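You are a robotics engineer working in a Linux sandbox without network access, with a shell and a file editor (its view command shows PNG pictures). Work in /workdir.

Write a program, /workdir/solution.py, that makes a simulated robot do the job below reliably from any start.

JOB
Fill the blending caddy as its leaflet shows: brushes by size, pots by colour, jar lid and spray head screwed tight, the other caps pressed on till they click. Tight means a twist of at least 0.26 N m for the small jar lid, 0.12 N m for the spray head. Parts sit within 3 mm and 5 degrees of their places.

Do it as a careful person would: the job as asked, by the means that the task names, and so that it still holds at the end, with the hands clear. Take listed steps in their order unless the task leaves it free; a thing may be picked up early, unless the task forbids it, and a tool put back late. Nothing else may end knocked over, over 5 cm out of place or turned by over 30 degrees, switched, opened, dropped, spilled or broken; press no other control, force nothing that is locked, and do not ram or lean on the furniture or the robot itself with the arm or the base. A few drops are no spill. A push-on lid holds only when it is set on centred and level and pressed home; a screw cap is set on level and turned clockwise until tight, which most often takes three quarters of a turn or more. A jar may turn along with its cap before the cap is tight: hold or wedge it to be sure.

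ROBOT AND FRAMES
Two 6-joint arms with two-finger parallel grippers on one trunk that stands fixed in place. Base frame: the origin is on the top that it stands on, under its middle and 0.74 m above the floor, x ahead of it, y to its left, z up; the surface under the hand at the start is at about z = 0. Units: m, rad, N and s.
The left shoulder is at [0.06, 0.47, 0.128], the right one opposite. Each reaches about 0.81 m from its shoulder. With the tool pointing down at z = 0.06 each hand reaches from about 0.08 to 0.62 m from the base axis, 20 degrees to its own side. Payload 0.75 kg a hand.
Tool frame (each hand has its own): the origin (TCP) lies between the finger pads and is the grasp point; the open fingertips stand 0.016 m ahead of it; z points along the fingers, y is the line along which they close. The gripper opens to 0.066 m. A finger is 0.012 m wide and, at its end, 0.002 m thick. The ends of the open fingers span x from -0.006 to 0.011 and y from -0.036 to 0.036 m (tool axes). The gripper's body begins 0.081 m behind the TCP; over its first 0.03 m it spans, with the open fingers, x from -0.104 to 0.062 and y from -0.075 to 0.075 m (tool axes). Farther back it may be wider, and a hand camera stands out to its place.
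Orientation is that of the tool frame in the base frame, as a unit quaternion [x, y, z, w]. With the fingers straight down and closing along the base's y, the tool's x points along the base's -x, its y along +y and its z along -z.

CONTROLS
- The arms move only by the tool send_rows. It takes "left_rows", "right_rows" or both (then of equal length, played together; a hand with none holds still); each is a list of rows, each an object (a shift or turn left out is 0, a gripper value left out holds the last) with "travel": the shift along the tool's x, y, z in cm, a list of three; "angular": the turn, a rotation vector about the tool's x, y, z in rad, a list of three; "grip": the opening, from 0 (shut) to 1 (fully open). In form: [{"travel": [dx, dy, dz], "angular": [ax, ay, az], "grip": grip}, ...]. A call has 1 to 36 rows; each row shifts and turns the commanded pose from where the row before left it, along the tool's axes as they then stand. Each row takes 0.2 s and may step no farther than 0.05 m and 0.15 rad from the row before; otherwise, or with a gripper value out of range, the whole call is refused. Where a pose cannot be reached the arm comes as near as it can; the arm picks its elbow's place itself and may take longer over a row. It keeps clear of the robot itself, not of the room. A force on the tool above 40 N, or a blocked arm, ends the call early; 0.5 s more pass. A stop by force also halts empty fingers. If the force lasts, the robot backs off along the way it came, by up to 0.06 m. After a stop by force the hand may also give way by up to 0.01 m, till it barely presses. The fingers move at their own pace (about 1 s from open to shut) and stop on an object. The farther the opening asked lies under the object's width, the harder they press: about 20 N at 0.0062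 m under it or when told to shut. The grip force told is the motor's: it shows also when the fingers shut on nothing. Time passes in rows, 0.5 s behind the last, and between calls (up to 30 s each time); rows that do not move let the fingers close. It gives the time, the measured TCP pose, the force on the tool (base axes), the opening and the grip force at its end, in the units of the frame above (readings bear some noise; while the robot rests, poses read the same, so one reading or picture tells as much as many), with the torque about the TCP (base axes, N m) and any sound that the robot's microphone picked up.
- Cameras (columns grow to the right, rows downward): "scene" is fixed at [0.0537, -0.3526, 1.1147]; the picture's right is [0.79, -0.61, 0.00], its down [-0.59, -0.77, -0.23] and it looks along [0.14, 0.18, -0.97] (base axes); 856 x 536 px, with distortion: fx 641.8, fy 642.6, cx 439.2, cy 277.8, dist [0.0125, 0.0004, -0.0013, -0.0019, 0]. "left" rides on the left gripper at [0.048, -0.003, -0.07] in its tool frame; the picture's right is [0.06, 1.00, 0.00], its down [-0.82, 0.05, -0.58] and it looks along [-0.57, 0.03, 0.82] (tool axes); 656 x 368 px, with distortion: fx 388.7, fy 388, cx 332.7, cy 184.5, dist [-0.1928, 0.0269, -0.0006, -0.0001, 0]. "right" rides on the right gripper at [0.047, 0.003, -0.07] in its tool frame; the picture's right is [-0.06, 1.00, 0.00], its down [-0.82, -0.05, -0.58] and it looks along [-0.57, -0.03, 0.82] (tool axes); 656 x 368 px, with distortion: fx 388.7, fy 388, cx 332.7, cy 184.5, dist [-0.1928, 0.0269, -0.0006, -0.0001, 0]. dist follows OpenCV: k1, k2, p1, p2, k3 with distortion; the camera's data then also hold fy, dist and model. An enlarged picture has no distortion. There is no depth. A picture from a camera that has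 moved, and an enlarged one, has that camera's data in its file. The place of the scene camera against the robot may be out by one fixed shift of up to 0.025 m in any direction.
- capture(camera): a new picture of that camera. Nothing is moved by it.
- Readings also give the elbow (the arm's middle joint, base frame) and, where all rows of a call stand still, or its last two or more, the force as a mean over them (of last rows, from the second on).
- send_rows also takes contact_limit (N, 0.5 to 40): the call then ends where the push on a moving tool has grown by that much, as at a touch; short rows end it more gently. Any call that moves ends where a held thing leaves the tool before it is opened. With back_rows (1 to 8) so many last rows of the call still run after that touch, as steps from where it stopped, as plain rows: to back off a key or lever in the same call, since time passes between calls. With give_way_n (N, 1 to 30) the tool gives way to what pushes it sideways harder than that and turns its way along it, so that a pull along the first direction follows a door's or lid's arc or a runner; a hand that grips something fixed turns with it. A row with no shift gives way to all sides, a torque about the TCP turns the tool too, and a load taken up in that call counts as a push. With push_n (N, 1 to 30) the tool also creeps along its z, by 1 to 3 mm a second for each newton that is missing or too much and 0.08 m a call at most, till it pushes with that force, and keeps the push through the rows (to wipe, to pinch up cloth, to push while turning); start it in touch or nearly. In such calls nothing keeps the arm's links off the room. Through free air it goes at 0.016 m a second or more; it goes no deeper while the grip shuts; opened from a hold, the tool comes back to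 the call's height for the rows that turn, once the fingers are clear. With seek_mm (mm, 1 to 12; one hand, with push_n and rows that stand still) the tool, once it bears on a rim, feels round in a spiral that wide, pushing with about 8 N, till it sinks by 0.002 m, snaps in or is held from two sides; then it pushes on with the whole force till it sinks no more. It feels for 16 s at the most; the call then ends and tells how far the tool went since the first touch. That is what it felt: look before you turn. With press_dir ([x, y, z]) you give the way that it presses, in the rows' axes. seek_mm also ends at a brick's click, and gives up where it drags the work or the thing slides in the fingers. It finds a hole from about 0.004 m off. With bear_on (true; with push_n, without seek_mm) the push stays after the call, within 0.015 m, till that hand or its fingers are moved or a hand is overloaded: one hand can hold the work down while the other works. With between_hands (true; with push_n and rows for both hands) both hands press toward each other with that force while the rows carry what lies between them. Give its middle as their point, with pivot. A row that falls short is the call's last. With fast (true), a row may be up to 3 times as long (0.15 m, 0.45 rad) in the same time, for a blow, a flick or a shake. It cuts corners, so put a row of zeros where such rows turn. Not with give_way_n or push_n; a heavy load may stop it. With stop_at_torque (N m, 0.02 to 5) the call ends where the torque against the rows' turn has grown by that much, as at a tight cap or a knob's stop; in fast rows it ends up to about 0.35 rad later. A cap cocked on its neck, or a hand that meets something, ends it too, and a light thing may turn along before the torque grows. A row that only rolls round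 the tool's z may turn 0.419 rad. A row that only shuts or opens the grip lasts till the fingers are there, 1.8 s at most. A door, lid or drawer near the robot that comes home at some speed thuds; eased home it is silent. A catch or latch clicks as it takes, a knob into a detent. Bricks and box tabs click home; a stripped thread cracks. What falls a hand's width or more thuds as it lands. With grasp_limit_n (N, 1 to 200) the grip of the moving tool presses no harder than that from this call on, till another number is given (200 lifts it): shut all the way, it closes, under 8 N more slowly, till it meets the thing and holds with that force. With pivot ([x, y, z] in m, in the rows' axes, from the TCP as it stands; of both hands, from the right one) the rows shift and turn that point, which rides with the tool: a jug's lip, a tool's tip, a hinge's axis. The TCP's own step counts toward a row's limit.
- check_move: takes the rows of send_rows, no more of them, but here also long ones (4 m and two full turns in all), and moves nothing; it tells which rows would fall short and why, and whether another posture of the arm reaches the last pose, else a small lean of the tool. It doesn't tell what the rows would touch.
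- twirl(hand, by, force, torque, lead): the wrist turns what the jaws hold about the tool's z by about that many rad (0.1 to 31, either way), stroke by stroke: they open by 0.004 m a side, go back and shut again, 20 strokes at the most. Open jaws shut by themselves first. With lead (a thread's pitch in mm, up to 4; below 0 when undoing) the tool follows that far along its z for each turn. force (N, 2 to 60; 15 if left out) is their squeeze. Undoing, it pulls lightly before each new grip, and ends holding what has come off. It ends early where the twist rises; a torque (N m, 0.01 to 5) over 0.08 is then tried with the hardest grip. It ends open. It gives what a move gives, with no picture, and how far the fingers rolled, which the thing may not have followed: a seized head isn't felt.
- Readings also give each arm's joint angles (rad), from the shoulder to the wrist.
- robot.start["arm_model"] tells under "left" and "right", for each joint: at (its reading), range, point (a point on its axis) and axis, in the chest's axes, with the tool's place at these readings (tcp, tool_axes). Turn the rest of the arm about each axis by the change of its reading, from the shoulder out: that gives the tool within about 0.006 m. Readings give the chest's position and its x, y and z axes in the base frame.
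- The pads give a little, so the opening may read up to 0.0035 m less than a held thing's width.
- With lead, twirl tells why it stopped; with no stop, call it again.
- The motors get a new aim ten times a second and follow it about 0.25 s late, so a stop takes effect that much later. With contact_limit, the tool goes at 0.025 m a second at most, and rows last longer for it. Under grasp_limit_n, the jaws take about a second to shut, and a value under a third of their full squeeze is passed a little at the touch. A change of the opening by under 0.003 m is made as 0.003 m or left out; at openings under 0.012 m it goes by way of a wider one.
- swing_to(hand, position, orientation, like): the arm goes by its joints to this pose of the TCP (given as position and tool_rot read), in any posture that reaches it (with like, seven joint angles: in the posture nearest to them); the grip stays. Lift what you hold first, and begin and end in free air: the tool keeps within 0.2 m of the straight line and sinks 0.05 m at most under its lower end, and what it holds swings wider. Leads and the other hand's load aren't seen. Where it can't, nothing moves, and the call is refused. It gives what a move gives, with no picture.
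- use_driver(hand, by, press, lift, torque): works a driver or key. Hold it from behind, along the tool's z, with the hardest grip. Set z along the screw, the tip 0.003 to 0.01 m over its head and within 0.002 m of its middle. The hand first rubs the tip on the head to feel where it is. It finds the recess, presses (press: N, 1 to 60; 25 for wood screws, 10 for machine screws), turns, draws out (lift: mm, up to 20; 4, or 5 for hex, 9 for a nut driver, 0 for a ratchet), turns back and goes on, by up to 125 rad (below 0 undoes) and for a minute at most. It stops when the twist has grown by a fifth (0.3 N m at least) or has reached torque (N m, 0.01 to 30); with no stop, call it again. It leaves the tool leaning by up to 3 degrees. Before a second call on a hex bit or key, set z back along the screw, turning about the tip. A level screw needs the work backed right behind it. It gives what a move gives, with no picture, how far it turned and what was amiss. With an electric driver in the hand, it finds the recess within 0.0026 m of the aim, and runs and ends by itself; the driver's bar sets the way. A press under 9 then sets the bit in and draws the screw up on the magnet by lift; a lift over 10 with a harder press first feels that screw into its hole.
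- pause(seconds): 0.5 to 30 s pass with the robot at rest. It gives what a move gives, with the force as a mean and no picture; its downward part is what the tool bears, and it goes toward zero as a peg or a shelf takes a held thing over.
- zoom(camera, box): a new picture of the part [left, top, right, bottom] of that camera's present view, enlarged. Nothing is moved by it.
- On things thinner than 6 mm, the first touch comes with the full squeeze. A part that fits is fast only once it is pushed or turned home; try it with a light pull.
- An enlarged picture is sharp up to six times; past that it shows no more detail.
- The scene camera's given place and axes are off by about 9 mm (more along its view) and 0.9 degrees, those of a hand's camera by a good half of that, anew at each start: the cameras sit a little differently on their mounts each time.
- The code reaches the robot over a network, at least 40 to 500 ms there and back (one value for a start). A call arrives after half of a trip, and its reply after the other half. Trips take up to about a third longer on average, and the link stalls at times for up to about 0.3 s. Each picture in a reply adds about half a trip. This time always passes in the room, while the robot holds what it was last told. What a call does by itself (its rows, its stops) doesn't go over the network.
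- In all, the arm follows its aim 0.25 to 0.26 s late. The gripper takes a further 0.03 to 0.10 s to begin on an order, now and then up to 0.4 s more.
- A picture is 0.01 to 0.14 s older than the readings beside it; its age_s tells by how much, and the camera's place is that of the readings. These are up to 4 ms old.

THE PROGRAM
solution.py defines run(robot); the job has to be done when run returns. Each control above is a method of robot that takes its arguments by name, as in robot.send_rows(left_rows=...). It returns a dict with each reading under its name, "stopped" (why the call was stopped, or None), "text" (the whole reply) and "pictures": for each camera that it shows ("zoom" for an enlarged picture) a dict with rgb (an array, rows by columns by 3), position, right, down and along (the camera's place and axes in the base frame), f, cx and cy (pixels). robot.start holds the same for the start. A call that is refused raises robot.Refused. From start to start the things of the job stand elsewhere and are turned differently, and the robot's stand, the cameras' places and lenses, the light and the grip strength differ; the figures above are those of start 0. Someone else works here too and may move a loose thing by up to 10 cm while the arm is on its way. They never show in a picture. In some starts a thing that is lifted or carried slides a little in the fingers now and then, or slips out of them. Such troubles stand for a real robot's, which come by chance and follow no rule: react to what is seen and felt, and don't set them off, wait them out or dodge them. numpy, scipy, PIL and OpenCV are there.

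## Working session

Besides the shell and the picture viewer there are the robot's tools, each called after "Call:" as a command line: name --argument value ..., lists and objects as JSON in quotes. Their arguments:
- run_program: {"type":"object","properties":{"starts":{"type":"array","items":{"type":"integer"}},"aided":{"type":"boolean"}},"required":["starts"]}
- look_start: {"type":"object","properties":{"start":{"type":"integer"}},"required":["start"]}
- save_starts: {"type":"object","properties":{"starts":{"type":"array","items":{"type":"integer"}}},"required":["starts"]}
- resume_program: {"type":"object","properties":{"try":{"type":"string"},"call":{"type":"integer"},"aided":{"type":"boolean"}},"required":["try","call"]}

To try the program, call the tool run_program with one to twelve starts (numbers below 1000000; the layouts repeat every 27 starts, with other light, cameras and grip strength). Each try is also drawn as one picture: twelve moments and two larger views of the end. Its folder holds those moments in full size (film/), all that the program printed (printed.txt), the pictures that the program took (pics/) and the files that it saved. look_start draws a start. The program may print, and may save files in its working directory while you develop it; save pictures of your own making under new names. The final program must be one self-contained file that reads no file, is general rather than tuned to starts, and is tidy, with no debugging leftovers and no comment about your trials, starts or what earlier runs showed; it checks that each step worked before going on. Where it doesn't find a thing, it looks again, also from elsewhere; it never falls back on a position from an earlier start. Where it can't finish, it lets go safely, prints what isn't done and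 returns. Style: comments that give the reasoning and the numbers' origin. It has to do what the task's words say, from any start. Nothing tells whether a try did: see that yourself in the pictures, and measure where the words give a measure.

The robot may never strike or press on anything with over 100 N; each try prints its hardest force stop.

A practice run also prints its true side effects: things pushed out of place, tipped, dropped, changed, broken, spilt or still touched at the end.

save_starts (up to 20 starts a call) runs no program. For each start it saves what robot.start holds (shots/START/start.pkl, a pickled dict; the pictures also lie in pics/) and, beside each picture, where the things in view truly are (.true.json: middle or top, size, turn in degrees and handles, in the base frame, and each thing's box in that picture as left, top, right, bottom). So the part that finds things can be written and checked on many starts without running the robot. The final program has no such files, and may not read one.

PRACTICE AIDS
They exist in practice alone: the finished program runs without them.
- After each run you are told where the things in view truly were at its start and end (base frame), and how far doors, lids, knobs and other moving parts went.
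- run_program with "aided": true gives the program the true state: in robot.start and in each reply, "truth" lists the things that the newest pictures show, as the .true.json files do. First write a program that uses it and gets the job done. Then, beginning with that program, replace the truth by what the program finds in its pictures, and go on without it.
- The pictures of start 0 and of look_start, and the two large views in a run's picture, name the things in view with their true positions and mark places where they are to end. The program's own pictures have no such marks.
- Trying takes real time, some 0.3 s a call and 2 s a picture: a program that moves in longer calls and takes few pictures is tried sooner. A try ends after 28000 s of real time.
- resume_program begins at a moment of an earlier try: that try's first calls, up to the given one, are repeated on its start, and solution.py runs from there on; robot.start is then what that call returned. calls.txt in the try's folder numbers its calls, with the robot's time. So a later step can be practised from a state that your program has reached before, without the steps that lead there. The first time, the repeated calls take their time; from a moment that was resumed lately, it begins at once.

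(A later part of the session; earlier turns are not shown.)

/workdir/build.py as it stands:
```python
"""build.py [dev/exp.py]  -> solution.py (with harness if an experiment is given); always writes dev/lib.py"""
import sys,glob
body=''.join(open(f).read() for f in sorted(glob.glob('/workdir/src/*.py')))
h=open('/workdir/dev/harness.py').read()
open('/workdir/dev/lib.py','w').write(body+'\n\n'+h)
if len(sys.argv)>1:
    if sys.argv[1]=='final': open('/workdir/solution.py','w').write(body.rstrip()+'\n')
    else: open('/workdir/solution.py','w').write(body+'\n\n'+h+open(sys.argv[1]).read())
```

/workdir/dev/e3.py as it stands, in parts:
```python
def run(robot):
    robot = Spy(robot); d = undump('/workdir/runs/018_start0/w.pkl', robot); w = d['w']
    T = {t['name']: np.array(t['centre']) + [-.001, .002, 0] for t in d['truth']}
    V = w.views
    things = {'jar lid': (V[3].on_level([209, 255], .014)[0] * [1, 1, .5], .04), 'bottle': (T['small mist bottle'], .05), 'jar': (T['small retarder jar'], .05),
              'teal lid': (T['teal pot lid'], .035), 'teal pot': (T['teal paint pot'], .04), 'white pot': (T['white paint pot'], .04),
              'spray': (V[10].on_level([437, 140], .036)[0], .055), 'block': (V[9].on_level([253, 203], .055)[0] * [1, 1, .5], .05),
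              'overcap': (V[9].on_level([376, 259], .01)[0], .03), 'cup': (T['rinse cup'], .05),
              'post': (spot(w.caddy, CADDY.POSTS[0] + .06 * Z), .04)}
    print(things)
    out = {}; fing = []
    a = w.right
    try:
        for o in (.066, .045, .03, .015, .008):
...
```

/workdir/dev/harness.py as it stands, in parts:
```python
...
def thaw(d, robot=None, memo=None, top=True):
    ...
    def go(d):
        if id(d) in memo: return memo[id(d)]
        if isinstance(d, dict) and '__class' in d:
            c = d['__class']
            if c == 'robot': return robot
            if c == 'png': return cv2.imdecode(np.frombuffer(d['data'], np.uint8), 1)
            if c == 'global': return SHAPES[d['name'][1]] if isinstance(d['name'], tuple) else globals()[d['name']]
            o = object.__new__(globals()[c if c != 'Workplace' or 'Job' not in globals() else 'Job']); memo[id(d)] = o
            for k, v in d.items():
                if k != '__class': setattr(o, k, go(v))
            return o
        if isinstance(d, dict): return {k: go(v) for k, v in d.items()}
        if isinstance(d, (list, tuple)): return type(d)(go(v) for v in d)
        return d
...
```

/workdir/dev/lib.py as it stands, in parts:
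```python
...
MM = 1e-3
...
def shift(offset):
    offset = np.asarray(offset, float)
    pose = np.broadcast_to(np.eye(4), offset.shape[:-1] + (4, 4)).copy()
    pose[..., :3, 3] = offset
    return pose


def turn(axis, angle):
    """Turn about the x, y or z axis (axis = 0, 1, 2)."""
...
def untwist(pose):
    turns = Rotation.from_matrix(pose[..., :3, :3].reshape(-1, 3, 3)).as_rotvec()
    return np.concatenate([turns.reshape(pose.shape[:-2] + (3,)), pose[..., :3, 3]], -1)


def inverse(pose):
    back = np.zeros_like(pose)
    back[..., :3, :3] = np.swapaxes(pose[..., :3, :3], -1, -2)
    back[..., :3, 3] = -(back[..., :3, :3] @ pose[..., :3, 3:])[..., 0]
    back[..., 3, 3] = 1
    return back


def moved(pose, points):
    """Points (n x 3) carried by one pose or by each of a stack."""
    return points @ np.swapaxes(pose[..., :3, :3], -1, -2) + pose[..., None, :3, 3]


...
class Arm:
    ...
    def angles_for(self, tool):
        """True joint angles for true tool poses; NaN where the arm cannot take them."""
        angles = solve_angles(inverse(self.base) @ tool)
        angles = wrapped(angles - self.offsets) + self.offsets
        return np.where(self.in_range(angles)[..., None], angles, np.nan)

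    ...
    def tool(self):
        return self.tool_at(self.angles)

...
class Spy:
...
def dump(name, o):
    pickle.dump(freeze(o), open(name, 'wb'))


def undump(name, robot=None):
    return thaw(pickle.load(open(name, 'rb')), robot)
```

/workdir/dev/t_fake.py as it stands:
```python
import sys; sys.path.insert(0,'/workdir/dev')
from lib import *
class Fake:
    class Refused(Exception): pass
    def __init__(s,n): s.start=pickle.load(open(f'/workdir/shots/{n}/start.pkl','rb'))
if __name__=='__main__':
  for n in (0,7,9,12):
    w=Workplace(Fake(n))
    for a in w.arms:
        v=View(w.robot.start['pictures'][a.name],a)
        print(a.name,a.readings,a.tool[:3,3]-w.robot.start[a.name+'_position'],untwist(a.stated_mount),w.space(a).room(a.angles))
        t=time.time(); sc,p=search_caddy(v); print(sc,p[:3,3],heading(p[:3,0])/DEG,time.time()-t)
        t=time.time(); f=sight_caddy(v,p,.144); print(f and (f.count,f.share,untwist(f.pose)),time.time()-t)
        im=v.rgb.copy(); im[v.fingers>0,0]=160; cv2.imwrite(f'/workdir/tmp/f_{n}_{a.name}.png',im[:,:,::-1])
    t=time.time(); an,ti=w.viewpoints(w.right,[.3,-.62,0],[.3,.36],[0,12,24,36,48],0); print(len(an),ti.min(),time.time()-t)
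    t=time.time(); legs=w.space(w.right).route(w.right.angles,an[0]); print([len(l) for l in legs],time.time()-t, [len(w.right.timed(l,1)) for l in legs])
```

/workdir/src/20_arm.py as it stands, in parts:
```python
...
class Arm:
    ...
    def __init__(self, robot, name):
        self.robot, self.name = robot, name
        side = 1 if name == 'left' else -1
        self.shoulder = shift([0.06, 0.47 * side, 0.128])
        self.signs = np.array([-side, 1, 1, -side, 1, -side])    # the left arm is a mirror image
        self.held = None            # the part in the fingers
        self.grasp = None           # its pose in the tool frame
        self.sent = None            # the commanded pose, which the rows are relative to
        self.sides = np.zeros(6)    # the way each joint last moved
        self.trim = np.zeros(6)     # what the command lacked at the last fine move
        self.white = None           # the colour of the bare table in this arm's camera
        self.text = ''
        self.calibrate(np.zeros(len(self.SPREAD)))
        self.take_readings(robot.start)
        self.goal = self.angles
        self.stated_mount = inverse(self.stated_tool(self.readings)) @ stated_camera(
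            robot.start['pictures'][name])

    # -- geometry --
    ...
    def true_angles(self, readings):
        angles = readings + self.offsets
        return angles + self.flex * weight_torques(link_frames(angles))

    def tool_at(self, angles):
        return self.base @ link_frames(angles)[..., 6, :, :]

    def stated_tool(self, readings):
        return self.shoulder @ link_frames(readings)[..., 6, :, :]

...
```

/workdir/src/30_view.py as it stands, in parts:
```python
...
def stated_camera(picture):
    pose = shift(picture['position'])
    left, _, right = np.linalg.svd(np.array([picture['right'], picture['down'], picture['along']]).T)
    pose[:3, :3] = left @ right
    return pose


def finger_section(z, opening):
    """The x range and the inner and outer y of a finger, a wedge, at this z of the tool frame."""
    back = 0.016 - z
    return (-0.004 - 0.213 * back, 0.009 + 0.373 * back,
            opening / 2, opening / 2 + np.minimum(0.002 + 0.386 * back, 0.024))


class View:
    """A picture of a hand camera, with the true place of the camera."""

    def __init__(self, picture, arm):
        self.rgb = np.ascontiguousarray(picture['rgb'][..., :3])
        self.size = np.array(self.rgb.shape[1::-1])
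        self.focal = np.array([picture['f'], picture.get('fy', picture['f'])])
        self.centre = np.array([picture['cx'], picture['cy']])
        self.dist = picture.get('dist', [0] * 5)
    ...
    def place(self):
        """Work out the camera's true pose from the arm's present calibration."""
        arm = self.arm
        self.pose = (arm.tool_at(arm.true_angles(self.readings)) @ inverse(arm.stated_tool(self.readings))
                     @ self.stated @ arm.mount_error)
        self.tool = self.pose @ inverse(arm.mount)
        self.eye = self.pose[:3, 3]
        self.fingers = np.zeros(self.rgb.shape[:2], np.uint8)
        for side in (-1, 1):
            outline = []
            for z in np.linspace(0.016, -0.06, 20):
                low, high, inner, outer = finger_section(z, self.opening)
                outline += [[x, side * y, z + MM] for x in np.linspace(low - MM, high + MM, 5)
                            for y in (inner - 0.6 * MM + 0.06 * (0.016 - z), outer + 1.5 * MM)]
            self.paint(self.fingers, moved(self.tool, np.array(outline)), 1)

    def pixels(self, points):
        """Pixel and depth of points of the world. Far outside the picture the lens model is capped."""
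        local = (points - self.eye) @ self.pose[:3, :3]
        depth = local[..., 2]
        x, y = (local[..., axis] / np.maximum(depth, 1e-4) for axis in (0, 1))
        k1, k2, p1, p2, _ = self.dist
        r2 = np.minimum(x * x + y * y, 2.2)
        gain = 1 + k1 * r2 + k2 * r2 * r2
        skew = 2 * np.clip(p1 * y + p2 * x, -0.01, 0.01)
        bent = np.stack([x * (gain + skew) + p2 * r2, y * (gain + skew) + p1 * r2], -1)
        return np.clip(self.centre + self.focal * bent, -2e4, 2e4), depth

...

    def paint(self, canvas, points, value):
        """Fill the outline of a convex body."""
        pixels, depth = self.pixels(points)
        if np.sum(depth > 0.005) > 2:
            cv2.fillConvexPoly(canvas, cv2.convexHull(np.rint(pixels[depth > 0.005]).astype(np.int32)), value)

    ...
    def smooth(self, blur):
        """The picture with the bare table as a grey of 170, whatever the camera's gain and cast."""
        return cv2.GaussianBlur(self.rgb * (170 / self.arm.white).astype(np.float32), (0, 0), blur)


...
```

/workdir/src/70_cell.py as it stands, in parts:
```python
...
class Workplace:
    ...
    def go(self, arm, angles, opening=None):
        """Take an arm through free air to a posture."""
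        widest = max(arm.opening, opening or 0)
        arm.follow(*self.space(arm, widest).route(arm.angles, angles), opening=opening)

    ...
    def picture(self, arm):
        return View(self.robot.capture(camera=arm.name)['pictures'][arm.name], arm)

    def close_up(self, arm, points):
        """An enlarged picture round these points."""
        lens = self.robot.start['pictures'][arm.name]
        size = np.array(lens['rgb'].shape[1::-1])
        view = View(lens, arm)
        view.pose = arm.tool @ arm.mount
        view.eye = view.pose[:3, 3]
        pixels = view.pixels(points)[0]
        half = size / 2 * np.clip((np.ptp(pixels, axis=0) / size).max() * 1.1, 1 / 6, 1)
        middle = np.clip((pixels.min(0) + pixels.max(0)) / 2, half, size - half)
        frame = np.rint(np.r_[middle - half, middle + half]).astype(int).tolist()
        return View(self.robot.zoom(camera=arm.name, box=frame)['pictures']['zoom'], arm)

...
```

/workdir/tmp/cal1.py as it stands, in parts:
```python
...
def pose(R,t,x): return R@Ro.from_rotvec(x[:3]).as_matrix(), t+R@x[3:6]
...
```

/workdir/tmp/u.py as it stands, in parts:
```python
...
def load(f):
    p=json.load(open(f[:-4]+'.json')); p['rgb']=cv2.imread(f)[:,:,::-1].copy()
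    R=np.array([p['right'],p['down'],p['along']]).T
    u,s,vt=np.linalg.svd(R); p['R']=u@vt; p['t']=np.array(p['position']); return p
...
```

```bash
cd /workdir && python3 - <<'E'
s=open('src/30_view.py').read()
old=s[s.index('class View:'):s.index('    def pixels(self, points)')]
new='''class Lens:
    """What a camera shows from a pose."""

    def __init__(self, picture):
        self.size = np.array(picture['rgb'].shape[1::-1])
        self.focal = np.array([picture['f'], picture.get('fy', picture['f'])])
        self.centre = np.array([picture['cx'], picture['cy']])
        self.dist = picture.get('dist', [0] * 5)
        self.pose = stated_camera(picture)

    @property
    def eye(self):
        return self.pose[:3, 3]

'''
s=s.replace(old,new)
s=s.replace('''    def paint(self, canvas''','''
class View(Lens):
    """A picture of a hand camera, with the true place of the camera."""

    def __init__(self, picture, arm):
        super().__init__(picture)
        self.rgb = np.ascontiguousarray(picture['rgb'][..., :3])
        self.stated = self.pose
        self.arm, self.readings, self.opening = arm, arm.readings, arm.opening
        self.place()

    def place(self):
        """Work out the camera's true pose from the arm's present calibration."""
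        arm = self.arm
        self.tool = arm.tool_at(arm.true_angles(self.readings))
        self.pose = self.tool @ arm.mount @ inverse(arm.stated_tool(self.readings) @ arm.stated_mount) @ self.stated
        self.fingers = np.zeros(self.rgb.shape[:2], np.uint8)
        for side in (-1, 1):
            outline = []
            for z in np.linspace(0.016, -0.06, 20):
                low, high, inner, outer = finger_section(z, self.opening)
                outline += [[x, side * y, z + MM] for x in np.linspace(low - MM, high + MM, 5)
                            for y in (inner - 0.6 * MM + 0.06 * (0.016 - z), outer + 1.5 * MM)]
            self.paint(self.fingers, moved(self.tool, np.array(outline)), 1)

    def paint(self, canvas''')
open('src/30_view.py','w').write(s)
s=open('src/20_arm.py').read()
s=s.replace('''        self.stated_mount = inverse(self.stated_tool(self.readings)) @ stated_camera(
            robot.start['pictures'][name])
''','''        self.lens = Lens(robot.start['pictures'][name])
        self.stated_mount = inverse(self.stated_tool(self.readings)) @ self.lens.pose
''')
open('src/20_arm.py','w').write(s)
s=open('src/70_cell.py').read()
s=s.replace('''        lens = self.robot.start['pictures'][arm.name]
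        size = np.array(lens['rgb'].shape[1::-1])
        view = View(lens, arm)
        view.pose = arm.tool @ arm.mount
        view.eye = view.pose[:3, 3]
        pixels = view.pixels(points)[0]
''','''        arm.lens.pose = arm.tool @ arm.mount
        pixels, size = arm.lens.pixels(points)[0], arm.lens.size
''')
open('src/70_cell.py','w').write(s)
s=open('dev/harness.py').read()
s=s.replace("if k != '__class': setattr","if k not in ('__class', 'eye'): setattr")
open('dev/harness.py','w').write(s)
s=open('dev/e3.py').read()
s=s.replace("    V = w.views\n","""    V = w.views
    for a, v in ((w.left, V[0]), (w.right, V[-1])): a.lens = Lens(dict(rgb=v.rgb, f=v.focal[0], fy=v.focal[1], cx=v.centre[0], cy=v.centre[1], dist=v.dist, position=X, right=X, down=Y, along=Z))
""")
open('dev/e3.py','w').write(s)
E
python3 build.py dev/e3.py; sed -n 15,60p src/30_view.py
```

```text
    return (-0.004 - 0.213 * back, 0.009 + 0.373 * back,
            opening / 2, opening / 2 + np.minimum(0.002 + 0.386 * back, 0.024))


class Lens:
    """What a camera shows from a pose."""

    def __init__(self, picture):
        self.size = np.array(picture['rgb'].shape[1::-1])
        self.focal = np.array([picture['f'], picture.get('fy', picture['f'])])
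        self.centre = np.array([picture['cx'], picture['cy']])
        self.dist = picture.get('dist', [0] * 5)
        self.pose = stated_camera(picture)

    @property
    def eye(self):
        return self.pose[:3, 3]

    def pixels(self, points):
        """Pixel and depth of points of the world. Far outside the picture the lens model is capped."""
        local = (points - self.eye) @ self.pose[:3, :3]
        depth = local[..., 2]
        x, y = (local[..., axis] / np.maximum(depth, 1e-4) for axis in (0, 1))
        k1, k2, p1, p2, _ = self.dist
        r2 = np.minimum(x * x + y * y, 2.2)
        gain = 1 + k1 * r2 + k2 * r2 * r2
        skew = 2 * np.clip(p1 * y + p2 * x, -0.01, 0.01)
        bent = np.stack([x * (gain + skew) + p2 * r2, y * (gain + skew) + p1 * r2], -1)
        return np.clip(self.centre + self.focal * bent, -2e4, 2e4), depth

    def on_level(self, pixels, height):
        """The points at a height that these pixels show."""
        matrix = np.array([[self.focal[0], 0, self.centre[0]], [0, self.focal[1], self.centre[1]], [0, 0, 1]])
        flat = cv2.undistortPointsIter(np.array(pixels, float).reshape(-1, 1, 2), matrix, np.array(self.dist, float),
                                       None, None, (cv2.TERM_CRITERIA_COUNT, 30, 0))[:, 0]
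        rays = np.c_[flat, np.ones(len(flat))] @ self.pose[:3, :3].T
        return self.eye + rays * ((height - self.eye[2]) / rays[:, 2:])


class View(Lens):
    """A picture of a hand camera, with the true place of the camera."""

    def __init__(self, picture, arm):
        super().__init__(picture)
        self.rgb = np.ascontiguousarray(picture['rgb'][..., :3])
        self.stated = self.pose
```

Call:
resume_program --try "018_start0" --call 102

```text
start 0: the program ran to its end; ended at 569 s after 125 calls; force stops 0; side effects: none; picture: runs/020_start0/film.png
truly, at the start (base frame, m): blending caddy middle [0.295, -0.17, 0.045], turned -90.0 degrees; white paint pot middle [0.265, 0.032, 0.022], turned -83.0 degrees; teal paint pot middle [0.208, 0.104, 0.022], turned -146.0 degrees; blue paint pot middle [0.17, 0.043, 0.022], turned -89.0 degrees; purple paint pot middle [0.282, 0.102, 0.022], turned -91.0 degrees; small mist bottle middle [0.459, 0.052, 0.037], turned -173.0 degrees; small retarder jar middle [0.407, 0.203, 0.031], turned -96.0 degrees; rinse cup middle [0.477, -0.259, 0.033], turned -83.0 degrees; brush bridge middle [0.345, -0.355, 0.005], turned 0.0 degrees; white blending brush middle [0.343, -0.514, 0.018], turned 88.0 degrees; green blending brush middle [0.348, -0.411, 0.019], turned 88.0 degrees; blue blending brush middle [0.341, -0.621, 0.02], turned 88.0 degrees; red blending brush middle [0.351, -0.465, 0.021], turned 88.0 degrees; black blending brush middle [0.349, -0.569, 0.021], turned 88.0 degrees; white pot lid middle [0.309, 0.18, 0.006], turned -82.0 degrees; teal pot lid middle [0.357, 0.02, 0.006], turned -90.0 degrees
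truly, at the end (base frame, m): blending caddy middle [0.295, -0.17, 0.045], turned -90.0 degrees; white paint pot middle [0.265, 0.032, 0.022], turned -83.0 degrees; teal paint pot middle [0.208, 0.104, 0.022], turned -146.0 degrees; blue paint pot middle [0.17, 0.043, 0.022], turned -89.0 degrees; purple paint pot middle [0.282, 0.102, 0.022], turned -91.0 degrees; small mist bottle middle [0.459, 0.052, 0.037], turned -173.0 degrees; small retarder jar middle [0.407, 0.203, 0.031], turned -96.0 degrees; rinse cup middle [0.477, -0.259, 0.033], turned -83.0 degrees; brush bridge middle [0.345, -0.355, 0.005], turned 0.0 degrees; white blending brush middle [0.343, -0.514, 0.018], turned 88.0 degrees; green blending brush middle [0.348, -0.411, 0.019], turned 88.0 degrees; blue blending brush middle [0.341, -0.621, 0.02], turned 88.0 degrees; red blending brush middle [0.351, -0.465, 0.021], turned 88.0 degrees; black blending brush middle [0.349, -0.569, 0.021], turned 88.0 degrees; white pot lid middle [0.309, 0.18, 0.006], turned -82.0 degrees; teal pot lid middle [0.357, 0.02, 0.006], turned -90.0 degrees
{'jar lid': (array([0.4614, 0.1302, 0.007 ]), 0.04), 'bottle': (array([0.458, 0.054, 0.037]), 0.05), 'jar': (array([0.406, 0.205, 0.031]), 0.05), 'teal lid': (array([0.356, 0.022, 0.006]), 0.035), 'teal pot': (array([0.207, 0.106, 0.022]), 0.04), 'white pot': (array([0.264, 0.034, 0.022]), 0.04), 'spray': (array([ 0.3652, -0.1253,  0.036 ]), 0.055), 'block': (array([ 0.4537, -0.0705,  0.0275]), 0.05), 'overcap': (array([ 0.4515, -0.1641,  0.01  ]), 0.03), 'cup': (array([ 0.476, -0.257,  0.033]), 0.05), 'post': (array([ 0.3695, -0.0388,  0.06  ]), 0.04)}
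no view jar [0, 10]
[c125 p59 sim 568 real 161 wait 155]
```

```bash
cd /workdir && cat > tmp/a1.py <<'E'
import sys; sys.path.insert(0,'/workdir/dev')
from t_fake import *
d=undump('/workdir/runs/020_start0/m.pkl'); w=d['w']; out=d['out']
def sheet(views,name,cols=3,size=(492,280)):
    ims=[cv2.resize(np.clip(v.smooth(.5),0,255).astype(np.uint8),size,interpolation=cv2.INTER_AREA) for v in views]
    while len(ims)%cols: ims.append(0*ims[0])
    cv2.imwrite(name,np.vstack([np.hstack(ims[i:i+cols]) for i in range(0,len(ims),cols)])[:,:,::-1])
if __name__=='__main__':
  v=out['bottle'][1]; print(v.focal,v.centre,v.dist,untwist(inverse(v.tool@v.arm.mount)@v.pose))
  sheet(sum([out[k] for k in ('jar lid','bottle','spray','overcap')],[])+out['jar'],'tmp/a.png')
E
python3 tmp/a1.py
```

```text
[1220.4 1220.4] [318.7 186.3] [0, 0, 0, 0, 0] [ 0.0025 -0.0017  0.0025 -0.0009 -0.0002  0.0001]
```

View /workdir/tmp/a.png

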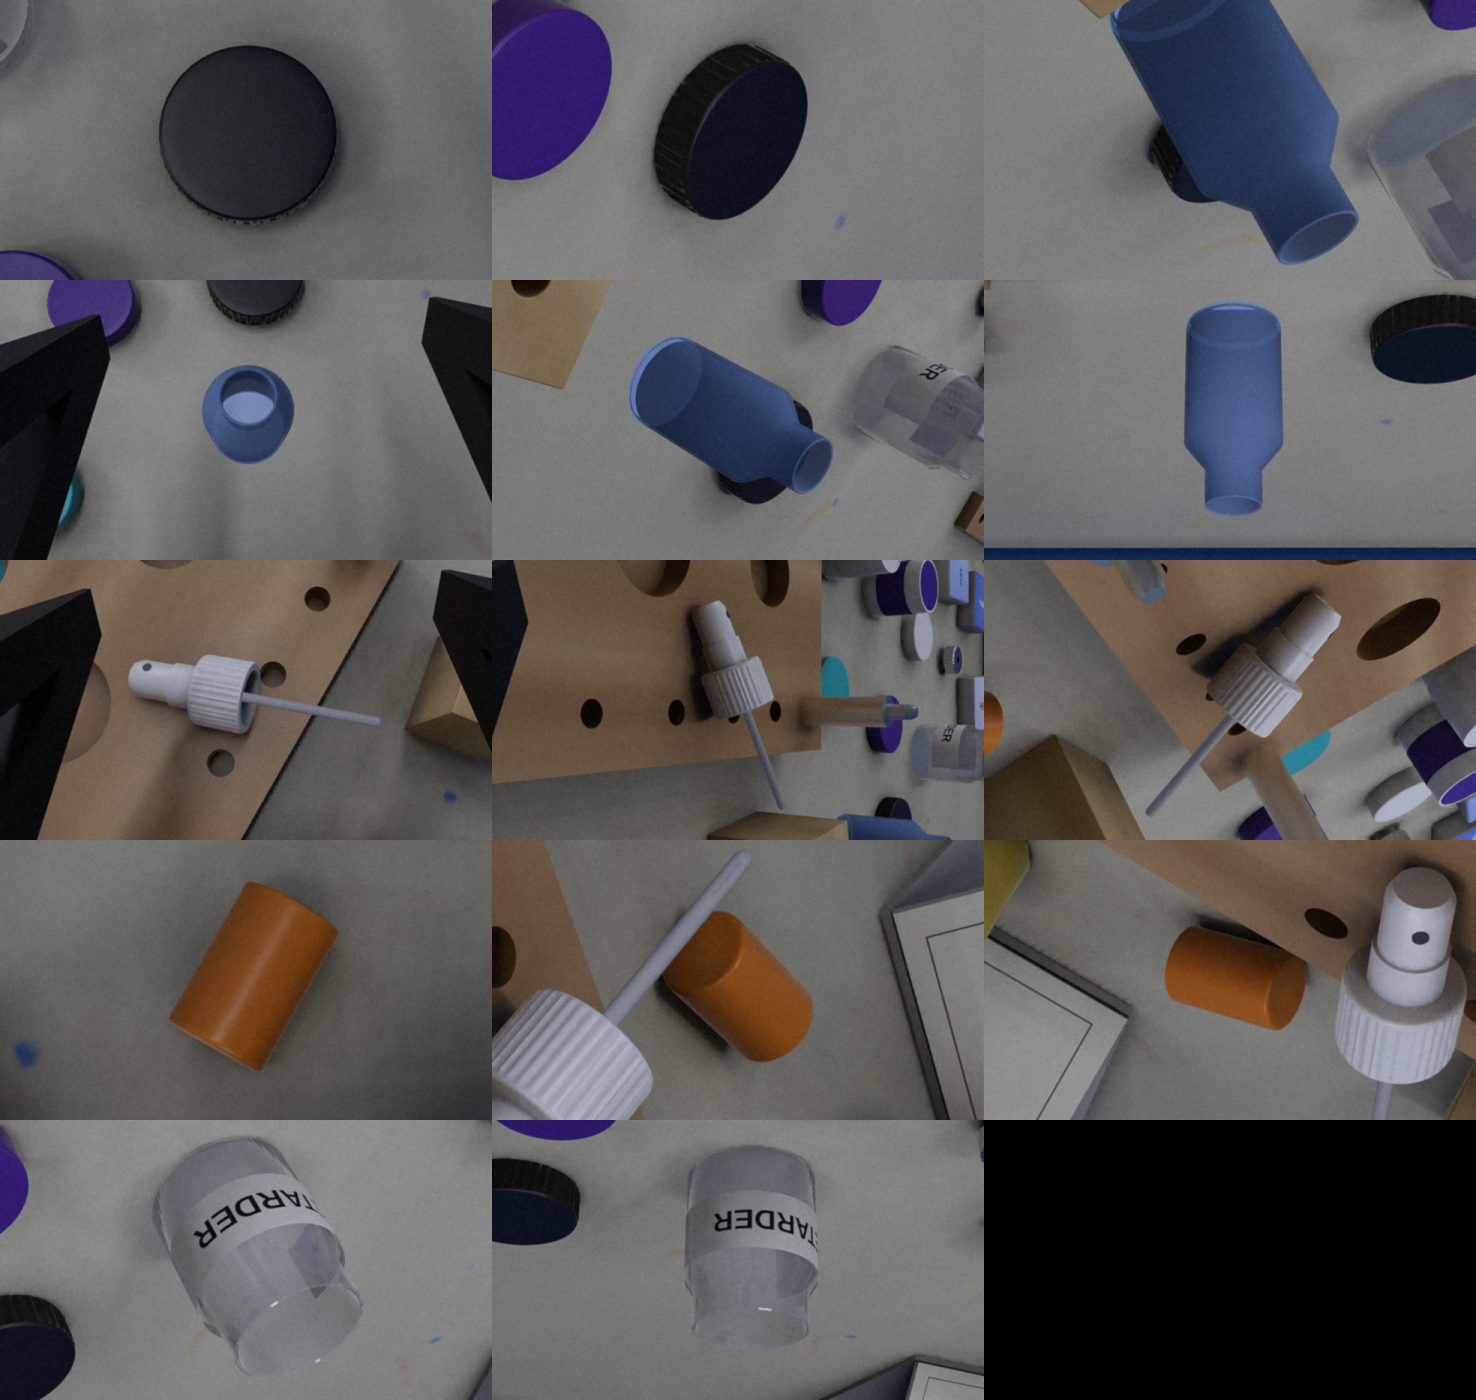

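```bash
cd /workdir && cat > tmp/a2.py <<'E'
from a1 import *
for k,vs in out.items():
    for v in vs[:1]: print(k,(untwist(inverse(v.tool@v.arm.mount)@v.pose)*1e3).round(1), v.readings.round(2))
for v in w.views[-4:]+d['fing'][:2]: print((untwist(inverse(v.tool@v.arm.mount)@v.pose)*1e3).round(1))
sheet(sum([out[k] for k in ('teal lid','teal pot','block','cup','post')],[]),'tmp/a.png',size=(394,224),cols=3)
E
cd tmp && sed -i "s#'tmp/a.png'#'/workdir/tmp/a.png'#" a1.py a2.py && python3 a2.py; cat ../runs/020_start0/pics/$(ls ../runs/020_start0/pics | grep json | tail -12 | head -1) | head -c 900
```

```text
jar lid [-0.2 -4.3  1.8 -0.3  0.3 -0.1] [0.97 0.81 0.67 0.06 0.87 2.92]
bottle [ 1.5 -3.8  1.1 -0.5 -0.1  0.7] [0.75 0.74 0.9  0.62 1.02 2.  ]
jar [ 1.4 -0.8  2.5  0.  -0.3  0.1] [ 1.31  0.59  1.01 -0.12  1.05  1.08]
teal lid [-0.1 -3.8  0.9 -0.7  0.1  1.2] [1.04 0.44 1.22 0.15 0.96 2.38]
teal pot [ 1.7 -2.3  1.9 -0.1 -0.2  0.1] [1.13 0.42 1.3  0.65 1.   1.78]
white pot [ 0.4 -2.1  0.3 -0.4  0.8  0.6] [ 1.47  0.65  0.88 -0.74  1.74 -1.29]
spray [-0.  -2.3 -1.1 -0.3 -0.1  0.9] [0.51 0.35 1.56 0.77 1.35 1.21]
block [-5.1  2.8 -2.4 -1.4  0.3  1.4] [ 0.74  0.29  1.42  0.    0.79 -3.  ]
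overcap [ 0.9 -2.   0.8 -0.5  0.5  0.6] [ 0.99  0.28  1.55 -0.84  1.26 -1.48]
cup [-0.2 -2.  -0.1 -0.7  0.7 -0.2] [ 0.8   0.25  1.49 -0.75  1.48 -1.26]
post [ 1.9 -1.7 -0.5 -0.8  0.   0.2] [ 0.99  0.37  1.32 -0.08  0.98  2.96]
brush bridge [ 1.6 -1.5  1.  -0.8 -0.  -0.2] [ 0.04 -0.54  2.36  0.59  1.35  1.36]
green blending brush [-1.6 -3.3 -0.4 -0.4  0.   0.6] [-0.19 -0.36  2.18  0.56  1.48  1.16]
red blending brush [-1.  -2.3 -0.7 -0.7 -0.   0.2] [-0.17 -0.26  2.05  0.4   1.53  1.25]
white blending brush [ 0.2 -1.2  0.2 -0.1  0.6  0.2] [ 0.07 -0.33  2.11 -0.49  1.47 -1.57]
black blending brush [ 0.5 -2.  -0.5 -0.   0.6  0.4] [ 0.06 -0.4   2.21 -0.66  1.4  -1.5 ]
blue blending brush [ 1.3 -1.1  0.7  0.4  0.7  0.1] [ 0.21 -0.16  2.18 -0.89  1.55 -1.32]
side [ 2.6 -2.1  1.8 -0.2 -0.2 -0.8] [ 1.04  0.33  1.27 -0.22  1.83  2.48]
room [ 2.  -2.1  0.2 -0.7  0.6 -0. ] [ 0.32 -0.14  2.04 -0.38  2.03 -2.19]
[ 0.7 -2.5 -0.6 -1.   0.1  0.1]
[ 0.7 -2.1 -0.2 -0.4  0.7 -0.2]
[ 1.5 -1.   2.5 -0.   0.4  0. ]
[ 1.8 -0.1  0.1  0.4  0.3 -0.1]
[ 1.3 -0.3  1.9 -0.1 -0.  -0.2]
[ 1.2 -0.3  1.7  0.  -0.4  0. ]
{"position": [0.4045, -0.569, 0.2813], "right": [-0.998, -0.06, 0.0192], "down": [-0.0607, 0.9974, -0.0387], "along": [-0.0168, -0.0399, -0.9991], "f": 1240.1, "cx": 330.2, "cy": 184.6, "age_s": 0.028}
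```

View /workdir/tmp/a.png

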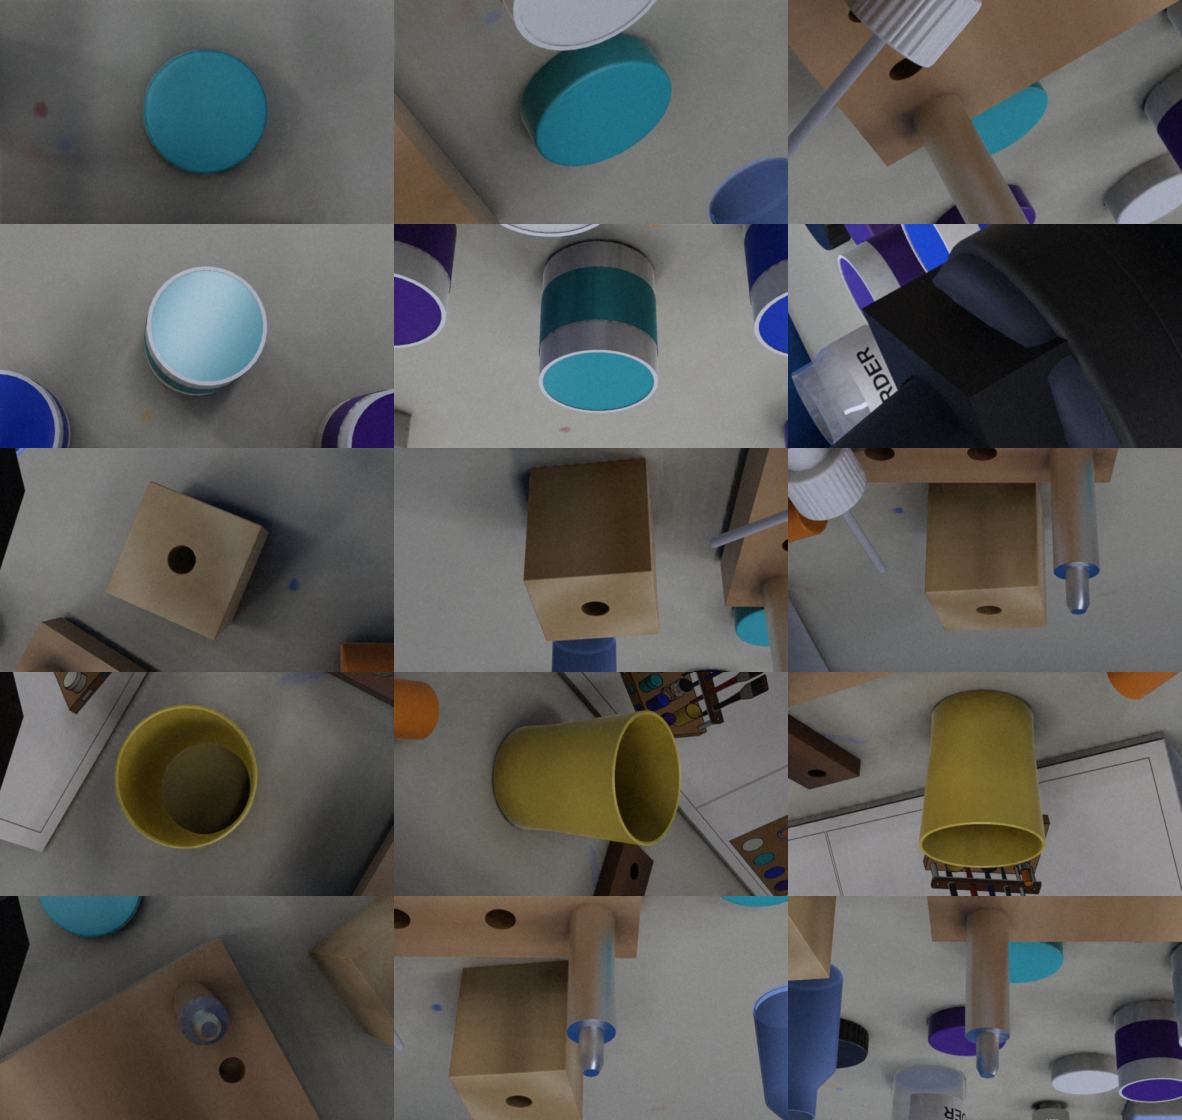

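```bash
cd /workdir && cat > dev/e4.py <<'E'
def run(robot):
    robot = Spy(robot); d = undump('/workdir/runs/018_start0/w.pkl', robot); w = d['w']
    a = w.right; rng = np.random.default_rng(1); log = []
    def keep(tag, r):
        log.append((tag, {k: v for k, v in r.items() if k != 'pictures'}, {k: {kk: vv for kk, vv in p.items() if kk != 'rgb'} for k, p in r.get('pictures', {}).items()}))
    for k in range(14):
        T = shift([rng.uniform(.25, .35), rng.uniform(-.3, -0.1), .18]) @ turn(2, rng.uniform(0, 1)) @ turn(1, np.pi - rng.uniform(0, .5))
        an = a.angles_for(T)
        if np.isnan(an).any(): continue
        w.go(a, an); keep('move', robot.last); log[-1][1]['goal'] = an
        keep('cap', robot.capture(camera='right'))
        keep('pause', robot.pause(seconds=.5))
        keep('pause2', robot.pause(seconds=1.5))
        keep('cap2', robot.capture(camera='right'))
    print(log[1][1].keys()); print(log[0][1]['text']); print(log[1][1]['text'])
    pickle.dump(log, open('log.pkl', 'wb'))
E
python3 build.py dev/e4.py
```

```text
(no output)
```

Call:
resume_program --try "018_start0" --call 102

```text
start 0: the program ran to its end; ended at 350 s after 70 calls; force stops 0; side effects: none; picture: runs/021_start0/film.png
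truly, at the start (base frame, m): blending caddy middle [0.295, -0.17, 0.045], turned -90.0 degrees; white paint pot middle [0.265, 0.032, 0.022], turned -83.0 degrees; teal paint pot middle [0.208, 0.104, 0.022], turned -146.0 degrees; blue paint pot middle [0.17, 0.043, 0.022], turned -89.0 degrees; purple paint pot middle [0.282, 0.102, 0.022], turned -91.0 degrees; small mist bottle middle [0.459, 0.052, 0.037], turned -173.0 degrees; small retarder jar middle [0.407, 0.203, 0.031], turned -96.0 degrees; rinse cup middle [0.477, -0.259, 0.033], turned -83.0 degrees; brush bridge middle [0.345, -0.355, 0.005], turned 0.0 degrees; white blending brush middle [0.343, -0.514, 0.018], turned 88.0 degrees; green blending brush middle [0.348, -0.411, 0.019], turned 88.0 degrees; blue blending brush middle [0.341, -0.621, 0.02], turned 88.0 degrees; red blending brush middle [0.351, -0.465, 0.021], turned 88.0 degrees; black blending brush middle [0.349, -0.569, 0.021], turned 88.0 degrees; white pot lid middle [0.309, 0.18, 0.006], turned -82.0 degrees; teal pot lid middle [0.357, 0.02, 0.006], turned -90.0 degrees
truly, at the end (base frame, m): blending caddy middle [0.295, -0.17, 0.045], turned -90.0 degrees; white paint pot middle [0.265, 0.032, 0.022], turned -83.0 degrees; teal paint pot middle [0.208, 0.104, 0.022], turned -146.0 degrees; blue paint pot middle [0.17, 0.043, 0.022], turned -89.0 degrees; purple paint pot middle [0.282, 0.102, 0.022], turned -91.0 degrees; small mist bottle middle [0.459, 0.052, 0.037], turned -173.0 degrees; small retarder jar middle [0.407, 0.203, 0.031], turned -96.0 degrees; rinse cup middle [0.477, -0.259, 0.033], turned -83.0 degrees; brush bridge middle [0.345, -0.355, 0.005], turned 0.0 degrees; white blending brush middle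 [0.343, -0.514, 0.018], turned 88.0 degrees; green blending brush middle [0.348, -0.411, 0.019], turned 88.0 degrees; blue blending brush middle [0.341, -0.621, 0.02], turned 88.0 degrees; red blending brush middle [0.351, -0.465, 0.021], turned 88.0 degrees; black blending brush middle [0.349, -0.569, 0.021], turned 88.0 degrees; white pot lid middle [0.309, 0.18, 0.006], turned -82.0 degrees; teal pot lid middle [0.357, 0.02, 0.006], turned -90.0 degrees
dict_keys(['stopped', 'text', 'taken'])
time: 245.6
left_position: [0.337, 0.4778, 0.3015]
left_tool_rot: [0.03, 0.999, -0.02, -0.003]
left_ft_force: [1.3, -0.7, 0.0]
left_moment: [0.01, -0.02, 0.08]
left_gripper_width: 0.066
left_finger_force: 0.0
left_joint angles: [-0.056, -0.239, 0.0, 1.583, 0.04, 1.806, -0.108]
left_elbow: [0.0469, 0.4689, 0.4338]
right_position: [0.3044, -0.1087, 0.1836]
right_tool_rot: [-0.099, 0.963, 0.009, 0.252]
right_ft_force: [5.0, 8.9, 0.7]
right_moment: [-0.06, 0.09, 0.04]
right_gripper_width: 0.066
right_finger_force: 0.0
right_joint angles: [1.168, 0.086, 0.0, 1.7, -0.48, 1.124, 1.121]
right_elbow: [0.093, -0.3922, 0.4221]
right joints allow a turn about the tool's z of: [1.92, -4.189]
chest position: [-0.0002, 0.0, 0.1281]
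chest axes: [[1.0, 0.0, 0.0], [0.0, 1.0, 0.0], [0.0, 0.0, 1.0]]
taken
```

```bash
cd /workdir && cat > tmp/a3.py <<'E'
from a1 import *
log=pickle.load(open('/workdir/runs/021_start0/log.pkl','rb')); a=w.right
def tp(r):
    T=shift(r['right_position']); T[:3,:3]=Rotation.from_quat(r['right_tool_rot']).as_matrix(); return T
rows=[]
f=lambda T:(untwist(T)*1e3)
for i in range(0,len(log),5):
    m,c,p,p2,c2=log[i:i+5]
    C=stated_camera(c[2]['right']); C2=stated_camera(c2[2]['right'])
    def fk(r): return a.stated_tool(np.array(r['right_joint angles'])[[0,1,3,4,5,6]]*a.signs)
    goal=a.stated_tool(m[1]['goal']-a.offsets)
    rows.append([f(inverse(tp(m[1]))@tp(p2[1])), f(inverse(C)@C2), f(inverse(fk(p2[1]))@tp(p2[1])), f(inverse(fk(p2[1]))@C2@inverse(a.stated_mount)), f(inverse(tp(p2[1]))@C2@inverse(a.stated_mount)),
        f(inverse(goal)@fk(p2[1])), f(inverse(goal)@tp(p2[1])), f(inverse(goal)@C2@inverse(a.stated_mount))])
rows=np.array(rows)
for k,n in enumerate(['tool move->later','cam->later','fk->tool','fk->cam','tool->cam','goal->fk','goal->tool','goal->cam']): print(n.ljust(18),rows[:,k].mean(0).round(2),rows[:,k].std(0).round(2))
E
cd tmp; python3 a3.py
```

```text
tool move->later   [ 0.24 -0.83 -0.46 -0.17  0.01 -0.09] [1.53 1.59 1.71 0.72 0.5  0.4 ]
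cam->later         [-0.5   0.14  0.42 -0.03  0.12 -0.15] [0.93 0.56 0.72 0.35 0.5  0.24]
fk->tool           [0.38 0.15 1.36 0.   0.   0.14] [1.24 1.03 0.88 0.16 0.26 0.29]
fk->cam            [-0.43  0.94  1.21  0.26  0.13  0.16] [0.8  1.08 0.61 0.25 0.27 0.28]
tool->cam          [-0.81  0.79 -0.15  0.26  0.12  0.02] [0.94 0.7  0.59 0.17 0.13 0.16]
goal->fk           [-0.92 -0.14 -2.64 -0.43  0.15  0.22] [1.89 2.36 2.57 0.55 0.38 0.58]
goal->tool         [-0.54  0.01 -1.28 -0.42  0.15  0.36] [1.65 1.92 3.12 0.51 0.45 0.5 ]
goal->cam          [-1.35  0.8  -1.42 -0.17  0.27  0.38] [1.63 1.87 2.73 0.55 0.45 0.55]
```

```bash
cd /workdir && cat >> tmp/a3.py <<'E'
print()
for i in range(0,40,5):
    m,c,p,p2,c2=log[i:i+5]
    goal=a.stated_tool(m[1]['goal']-a.offsets)
    g=lambda T:np.r_[Rotation.from_matrix(T[:3,:3]@goal[:3,:3].T).as_rotvec(),T[:3,3]-goal[:3,3]]*1e3
    for tag,T,t,j in (('move',tp(m[1]),m[1]['time'],m[1]['right_joint angles']),('cap',stated_camera(c[2]['right'])@inverse(a.stated_mount),0,''),('p1',tp(p[1]),p[1]['time'],p[1]['right_joint angles']),('p2',tp(p2[1]),p2[1]['time'],p2[1]['right_joint angles']),('cap2',stated_camera(c2[2]['right'])@inverse(a.stated_mount),0,'')):
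        print(tag.ljust(5),g(T).round(1),t,j)
    print()
E
cd tmp; python3 a3.py | tail -49
```

```text
move  [ 2.4  1.  -2.2  1.4 -0.1 -0.2] 245.6 [1.168, 0.086, 0.0, 1.7, -0.48, 1.124, 1.121]
cap   [ 4.1  2.  -0.4  1.1 -0.2 -0.5] 0 
p1    [ 2.4  1.  -2.2  1.2 -0.5 -0.3] 247.7 [1.168, 0.084, 0.0, 1.703, -0.482, 1.122, 1.122]
p2    [ 2.4  0.5 -2.   1.1 -0.6 -0.2] 250.2 [1.169, 0.082, 0.0, 1.703, -0.482, 1.122, 1.122]
cap2  [ 4.   1.8  0.3  0.7 -0.6 -0.5] 0 

move  [0.8 2.1 3.  0.4 0.7 0.3] 253.9 [0.871, -0.187, 0.0, 1.953, -0.045, 1.169, -0.005]
cap   [ 0.1  2.9  4.  -0.   0.3 -0.2] 0 
p1    [0.8 2.1 3.  0.  0.3 0.1] 256.1 [0.871, -0.188, 0.0, 1.955, -0.045, 1.168, -0.007]
p2    [ 0.8  2.1  3.   0.   0.2 -0.3] 258.6 [0.871, -0.19, 0.0, 1.955, -0.045, 1.168, -0.007]
cap2  [-0.1  3.3  3.5 -0.1 -0.2 -0.4] 0 

move  [ 1.  -1.2 -1.  -0.2  0.3 -0.2] 261.3 [0.611, -0.349, 0.0, 2.114, 0.002, 1.107, -0.204]
cap   [-0.8  0.3 -0.3 -0.5  0.1 -0.5] 0 
p1    [-1.6 -0.1 -1.2 -0.4 -0.  -0.5] 263.6 [0.611, -0.349, 0.0, 2.115, 0.002, 1.107, -0.206]
p2    [-1.6 -0.1 -1.2 -0.6 -0.2 -0.7] 266.1 [0.609, -0.351, 0.0, 2.115, 0.002, 1.107, -0.206]
cap2  [-1.   0.9 -0.7 -0.9 -0.3 -0.8] 0 

move  [-3.4 -0.4  4.5  0.  -0.1 -1.6] 269.4 [1.063, 0.023, 0.0, 1.724, -0.204, 1.227, 0.749]
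cap   [-4.9  1.3  4.  -0.   0.1 -1.4] 0 
p1    [-3.8  1.5  4.5  0.5  0.6 -1.2] 271.7 [1.063, 0.026, 0.0, 1.719, -0.204, 1.23, 0.749]
p2    [-3.4 -0.4  4.5  0.6  0.9 -0.9] 274.2 [1.063, 0.026, 0.0, 1.719, -0.204, 1.23, 0.749]
cap2  [-3.3  0.5  4.2  0.4  0.9 -1.1] 0 

move  [2.9 0.3 2.7 0.1 0.7 0.2] 276.9 [0.956, -0.171, 0.0, 1.927, -0.131, 1.281, 0.723]
cap   [ 1.9  1.2  3.  -0.1  0.5  0. ] 0 
p1    [ 0.9  0.1  2.5 -0.1  0.2 -0.1] 279.1 [0.956, -0.171, 0.0, 1.93, -0.131, 1.281, 0.723]
p2    [ 0.9  0.1  2.5  0.  -0.  -0.5] 281.5 [0.956, -0.173, 0.0, 1.93, -0.131, 1.281, 0.723]
cap2  [ 1.3  1.9  2.5 -0.3 -0.1 -0.2] 0 

move  [-2.9  3.6  4.6 -0.6  0.8  0.4] 284.6 [0.803, -0.304, 0.0, 2.128, -0.227, 0.855, 0.353]
cap   [-4.2 -1.   6.5 -0.1  0.6  0.3] 0 
p1    [-6.  -1.7  5.8 -0.2  0.6  0.1] 286.7 [0.803, -0.305, 0.0, 2.129, -0.232, 0.852, 0.353]
p2    [-6.  -1.7  5.8 -0.3  0.3  0. ] 289.3 [0.803, -0.305, 0.0, 2.131, -0.232, 0.852, 0.353]
cap2  [-4.6 -0.9  6.  -0.3  0.1 -0.1] 0 

move  [-0.3  0.3  1.8  0.1 -0.1 -0.7] 292.3 [0.866, 0.141, 0.0, 1.56, -0.086, 1.306, 0.283]
cap   [-1.   1.3  2.4  0.3  0.7 -1. ] 0 
p1    [-0.3  0.3  1.8  0.5  0.8 -0.6] 294.5 [0.866, 0.143, 0.0, 1.557, -0.086, 1.306, 0.283]
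p2    [ 0.1 -1.6  3.7  0.6  1.1 -0.3] 297.0 [0.866, 0.145, 0.0, 1.555, -0.086, 1.306, 0.283]
cap2  [ 0.3  0.5  3.2  0.4  1.3 -0.5] 0 

move  [-0.4  3.1  0.4  0.1 -0.2 -0.4] 299.6 [1.082, 0.171, 0.0, 1.513, -0.07, 1.403, 0.52]
cap   [ 0.5  3.1 -0.7 -0.   0.1 -0.8] 0 
p1    [ 2.1  1.7 -1.4  0.1  0.4 -0.4] 301.8 [1.082, 0.173, 0.0, 1.511, -0.07, 1.403, 0.522]
p2    [ 2.1  1.7 -1.4 -0.   0.7 -0.2] 304.2 [1.082, 0.173, 0.0, 1.51, -0.07, 1.405, 0.522]
cap2  [ 1.6  2.7 -0.4 -0.1  0.7 -0.5] 0 
```

```bash
cd /workdir && python3 - <<'E'
s=open('src/30_view.py').read()
s=s.replace('''        self.tool = arm.tool_at(arm.true_angles(self.readings))
        self.pose = self.tool @ arm.mount @ inverse(arm.stated_tool(self.readings) @ arm.stated_mount) @ self.stated
''','''        self.pose = (arm.tool_at(arm.true_angles(self.readings)) @ inverse(arm.stated_tool(self.readings))
                     @ self.stated @ arm.mount_error)
        self.tool = self.pose @ inverse(arm.mount)
''')
open('src/30_view.py','w').write(s)
E
python3 build.py
cat > tmp/a2.py <<'E'
from a1 import *
sheet(sum([out[k+' blending brush'] for k in ('white','green','blue','red','black')],[])+out['side'],'/workdir/tmp/a.png',size=(524,298),cols=2)
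sheet(out['brush bridge'],'/workdir/tmp/b.png',size=(492,280),cols=3)
E
cd tmp; python3 a2.py
```

```text
(no output)
```

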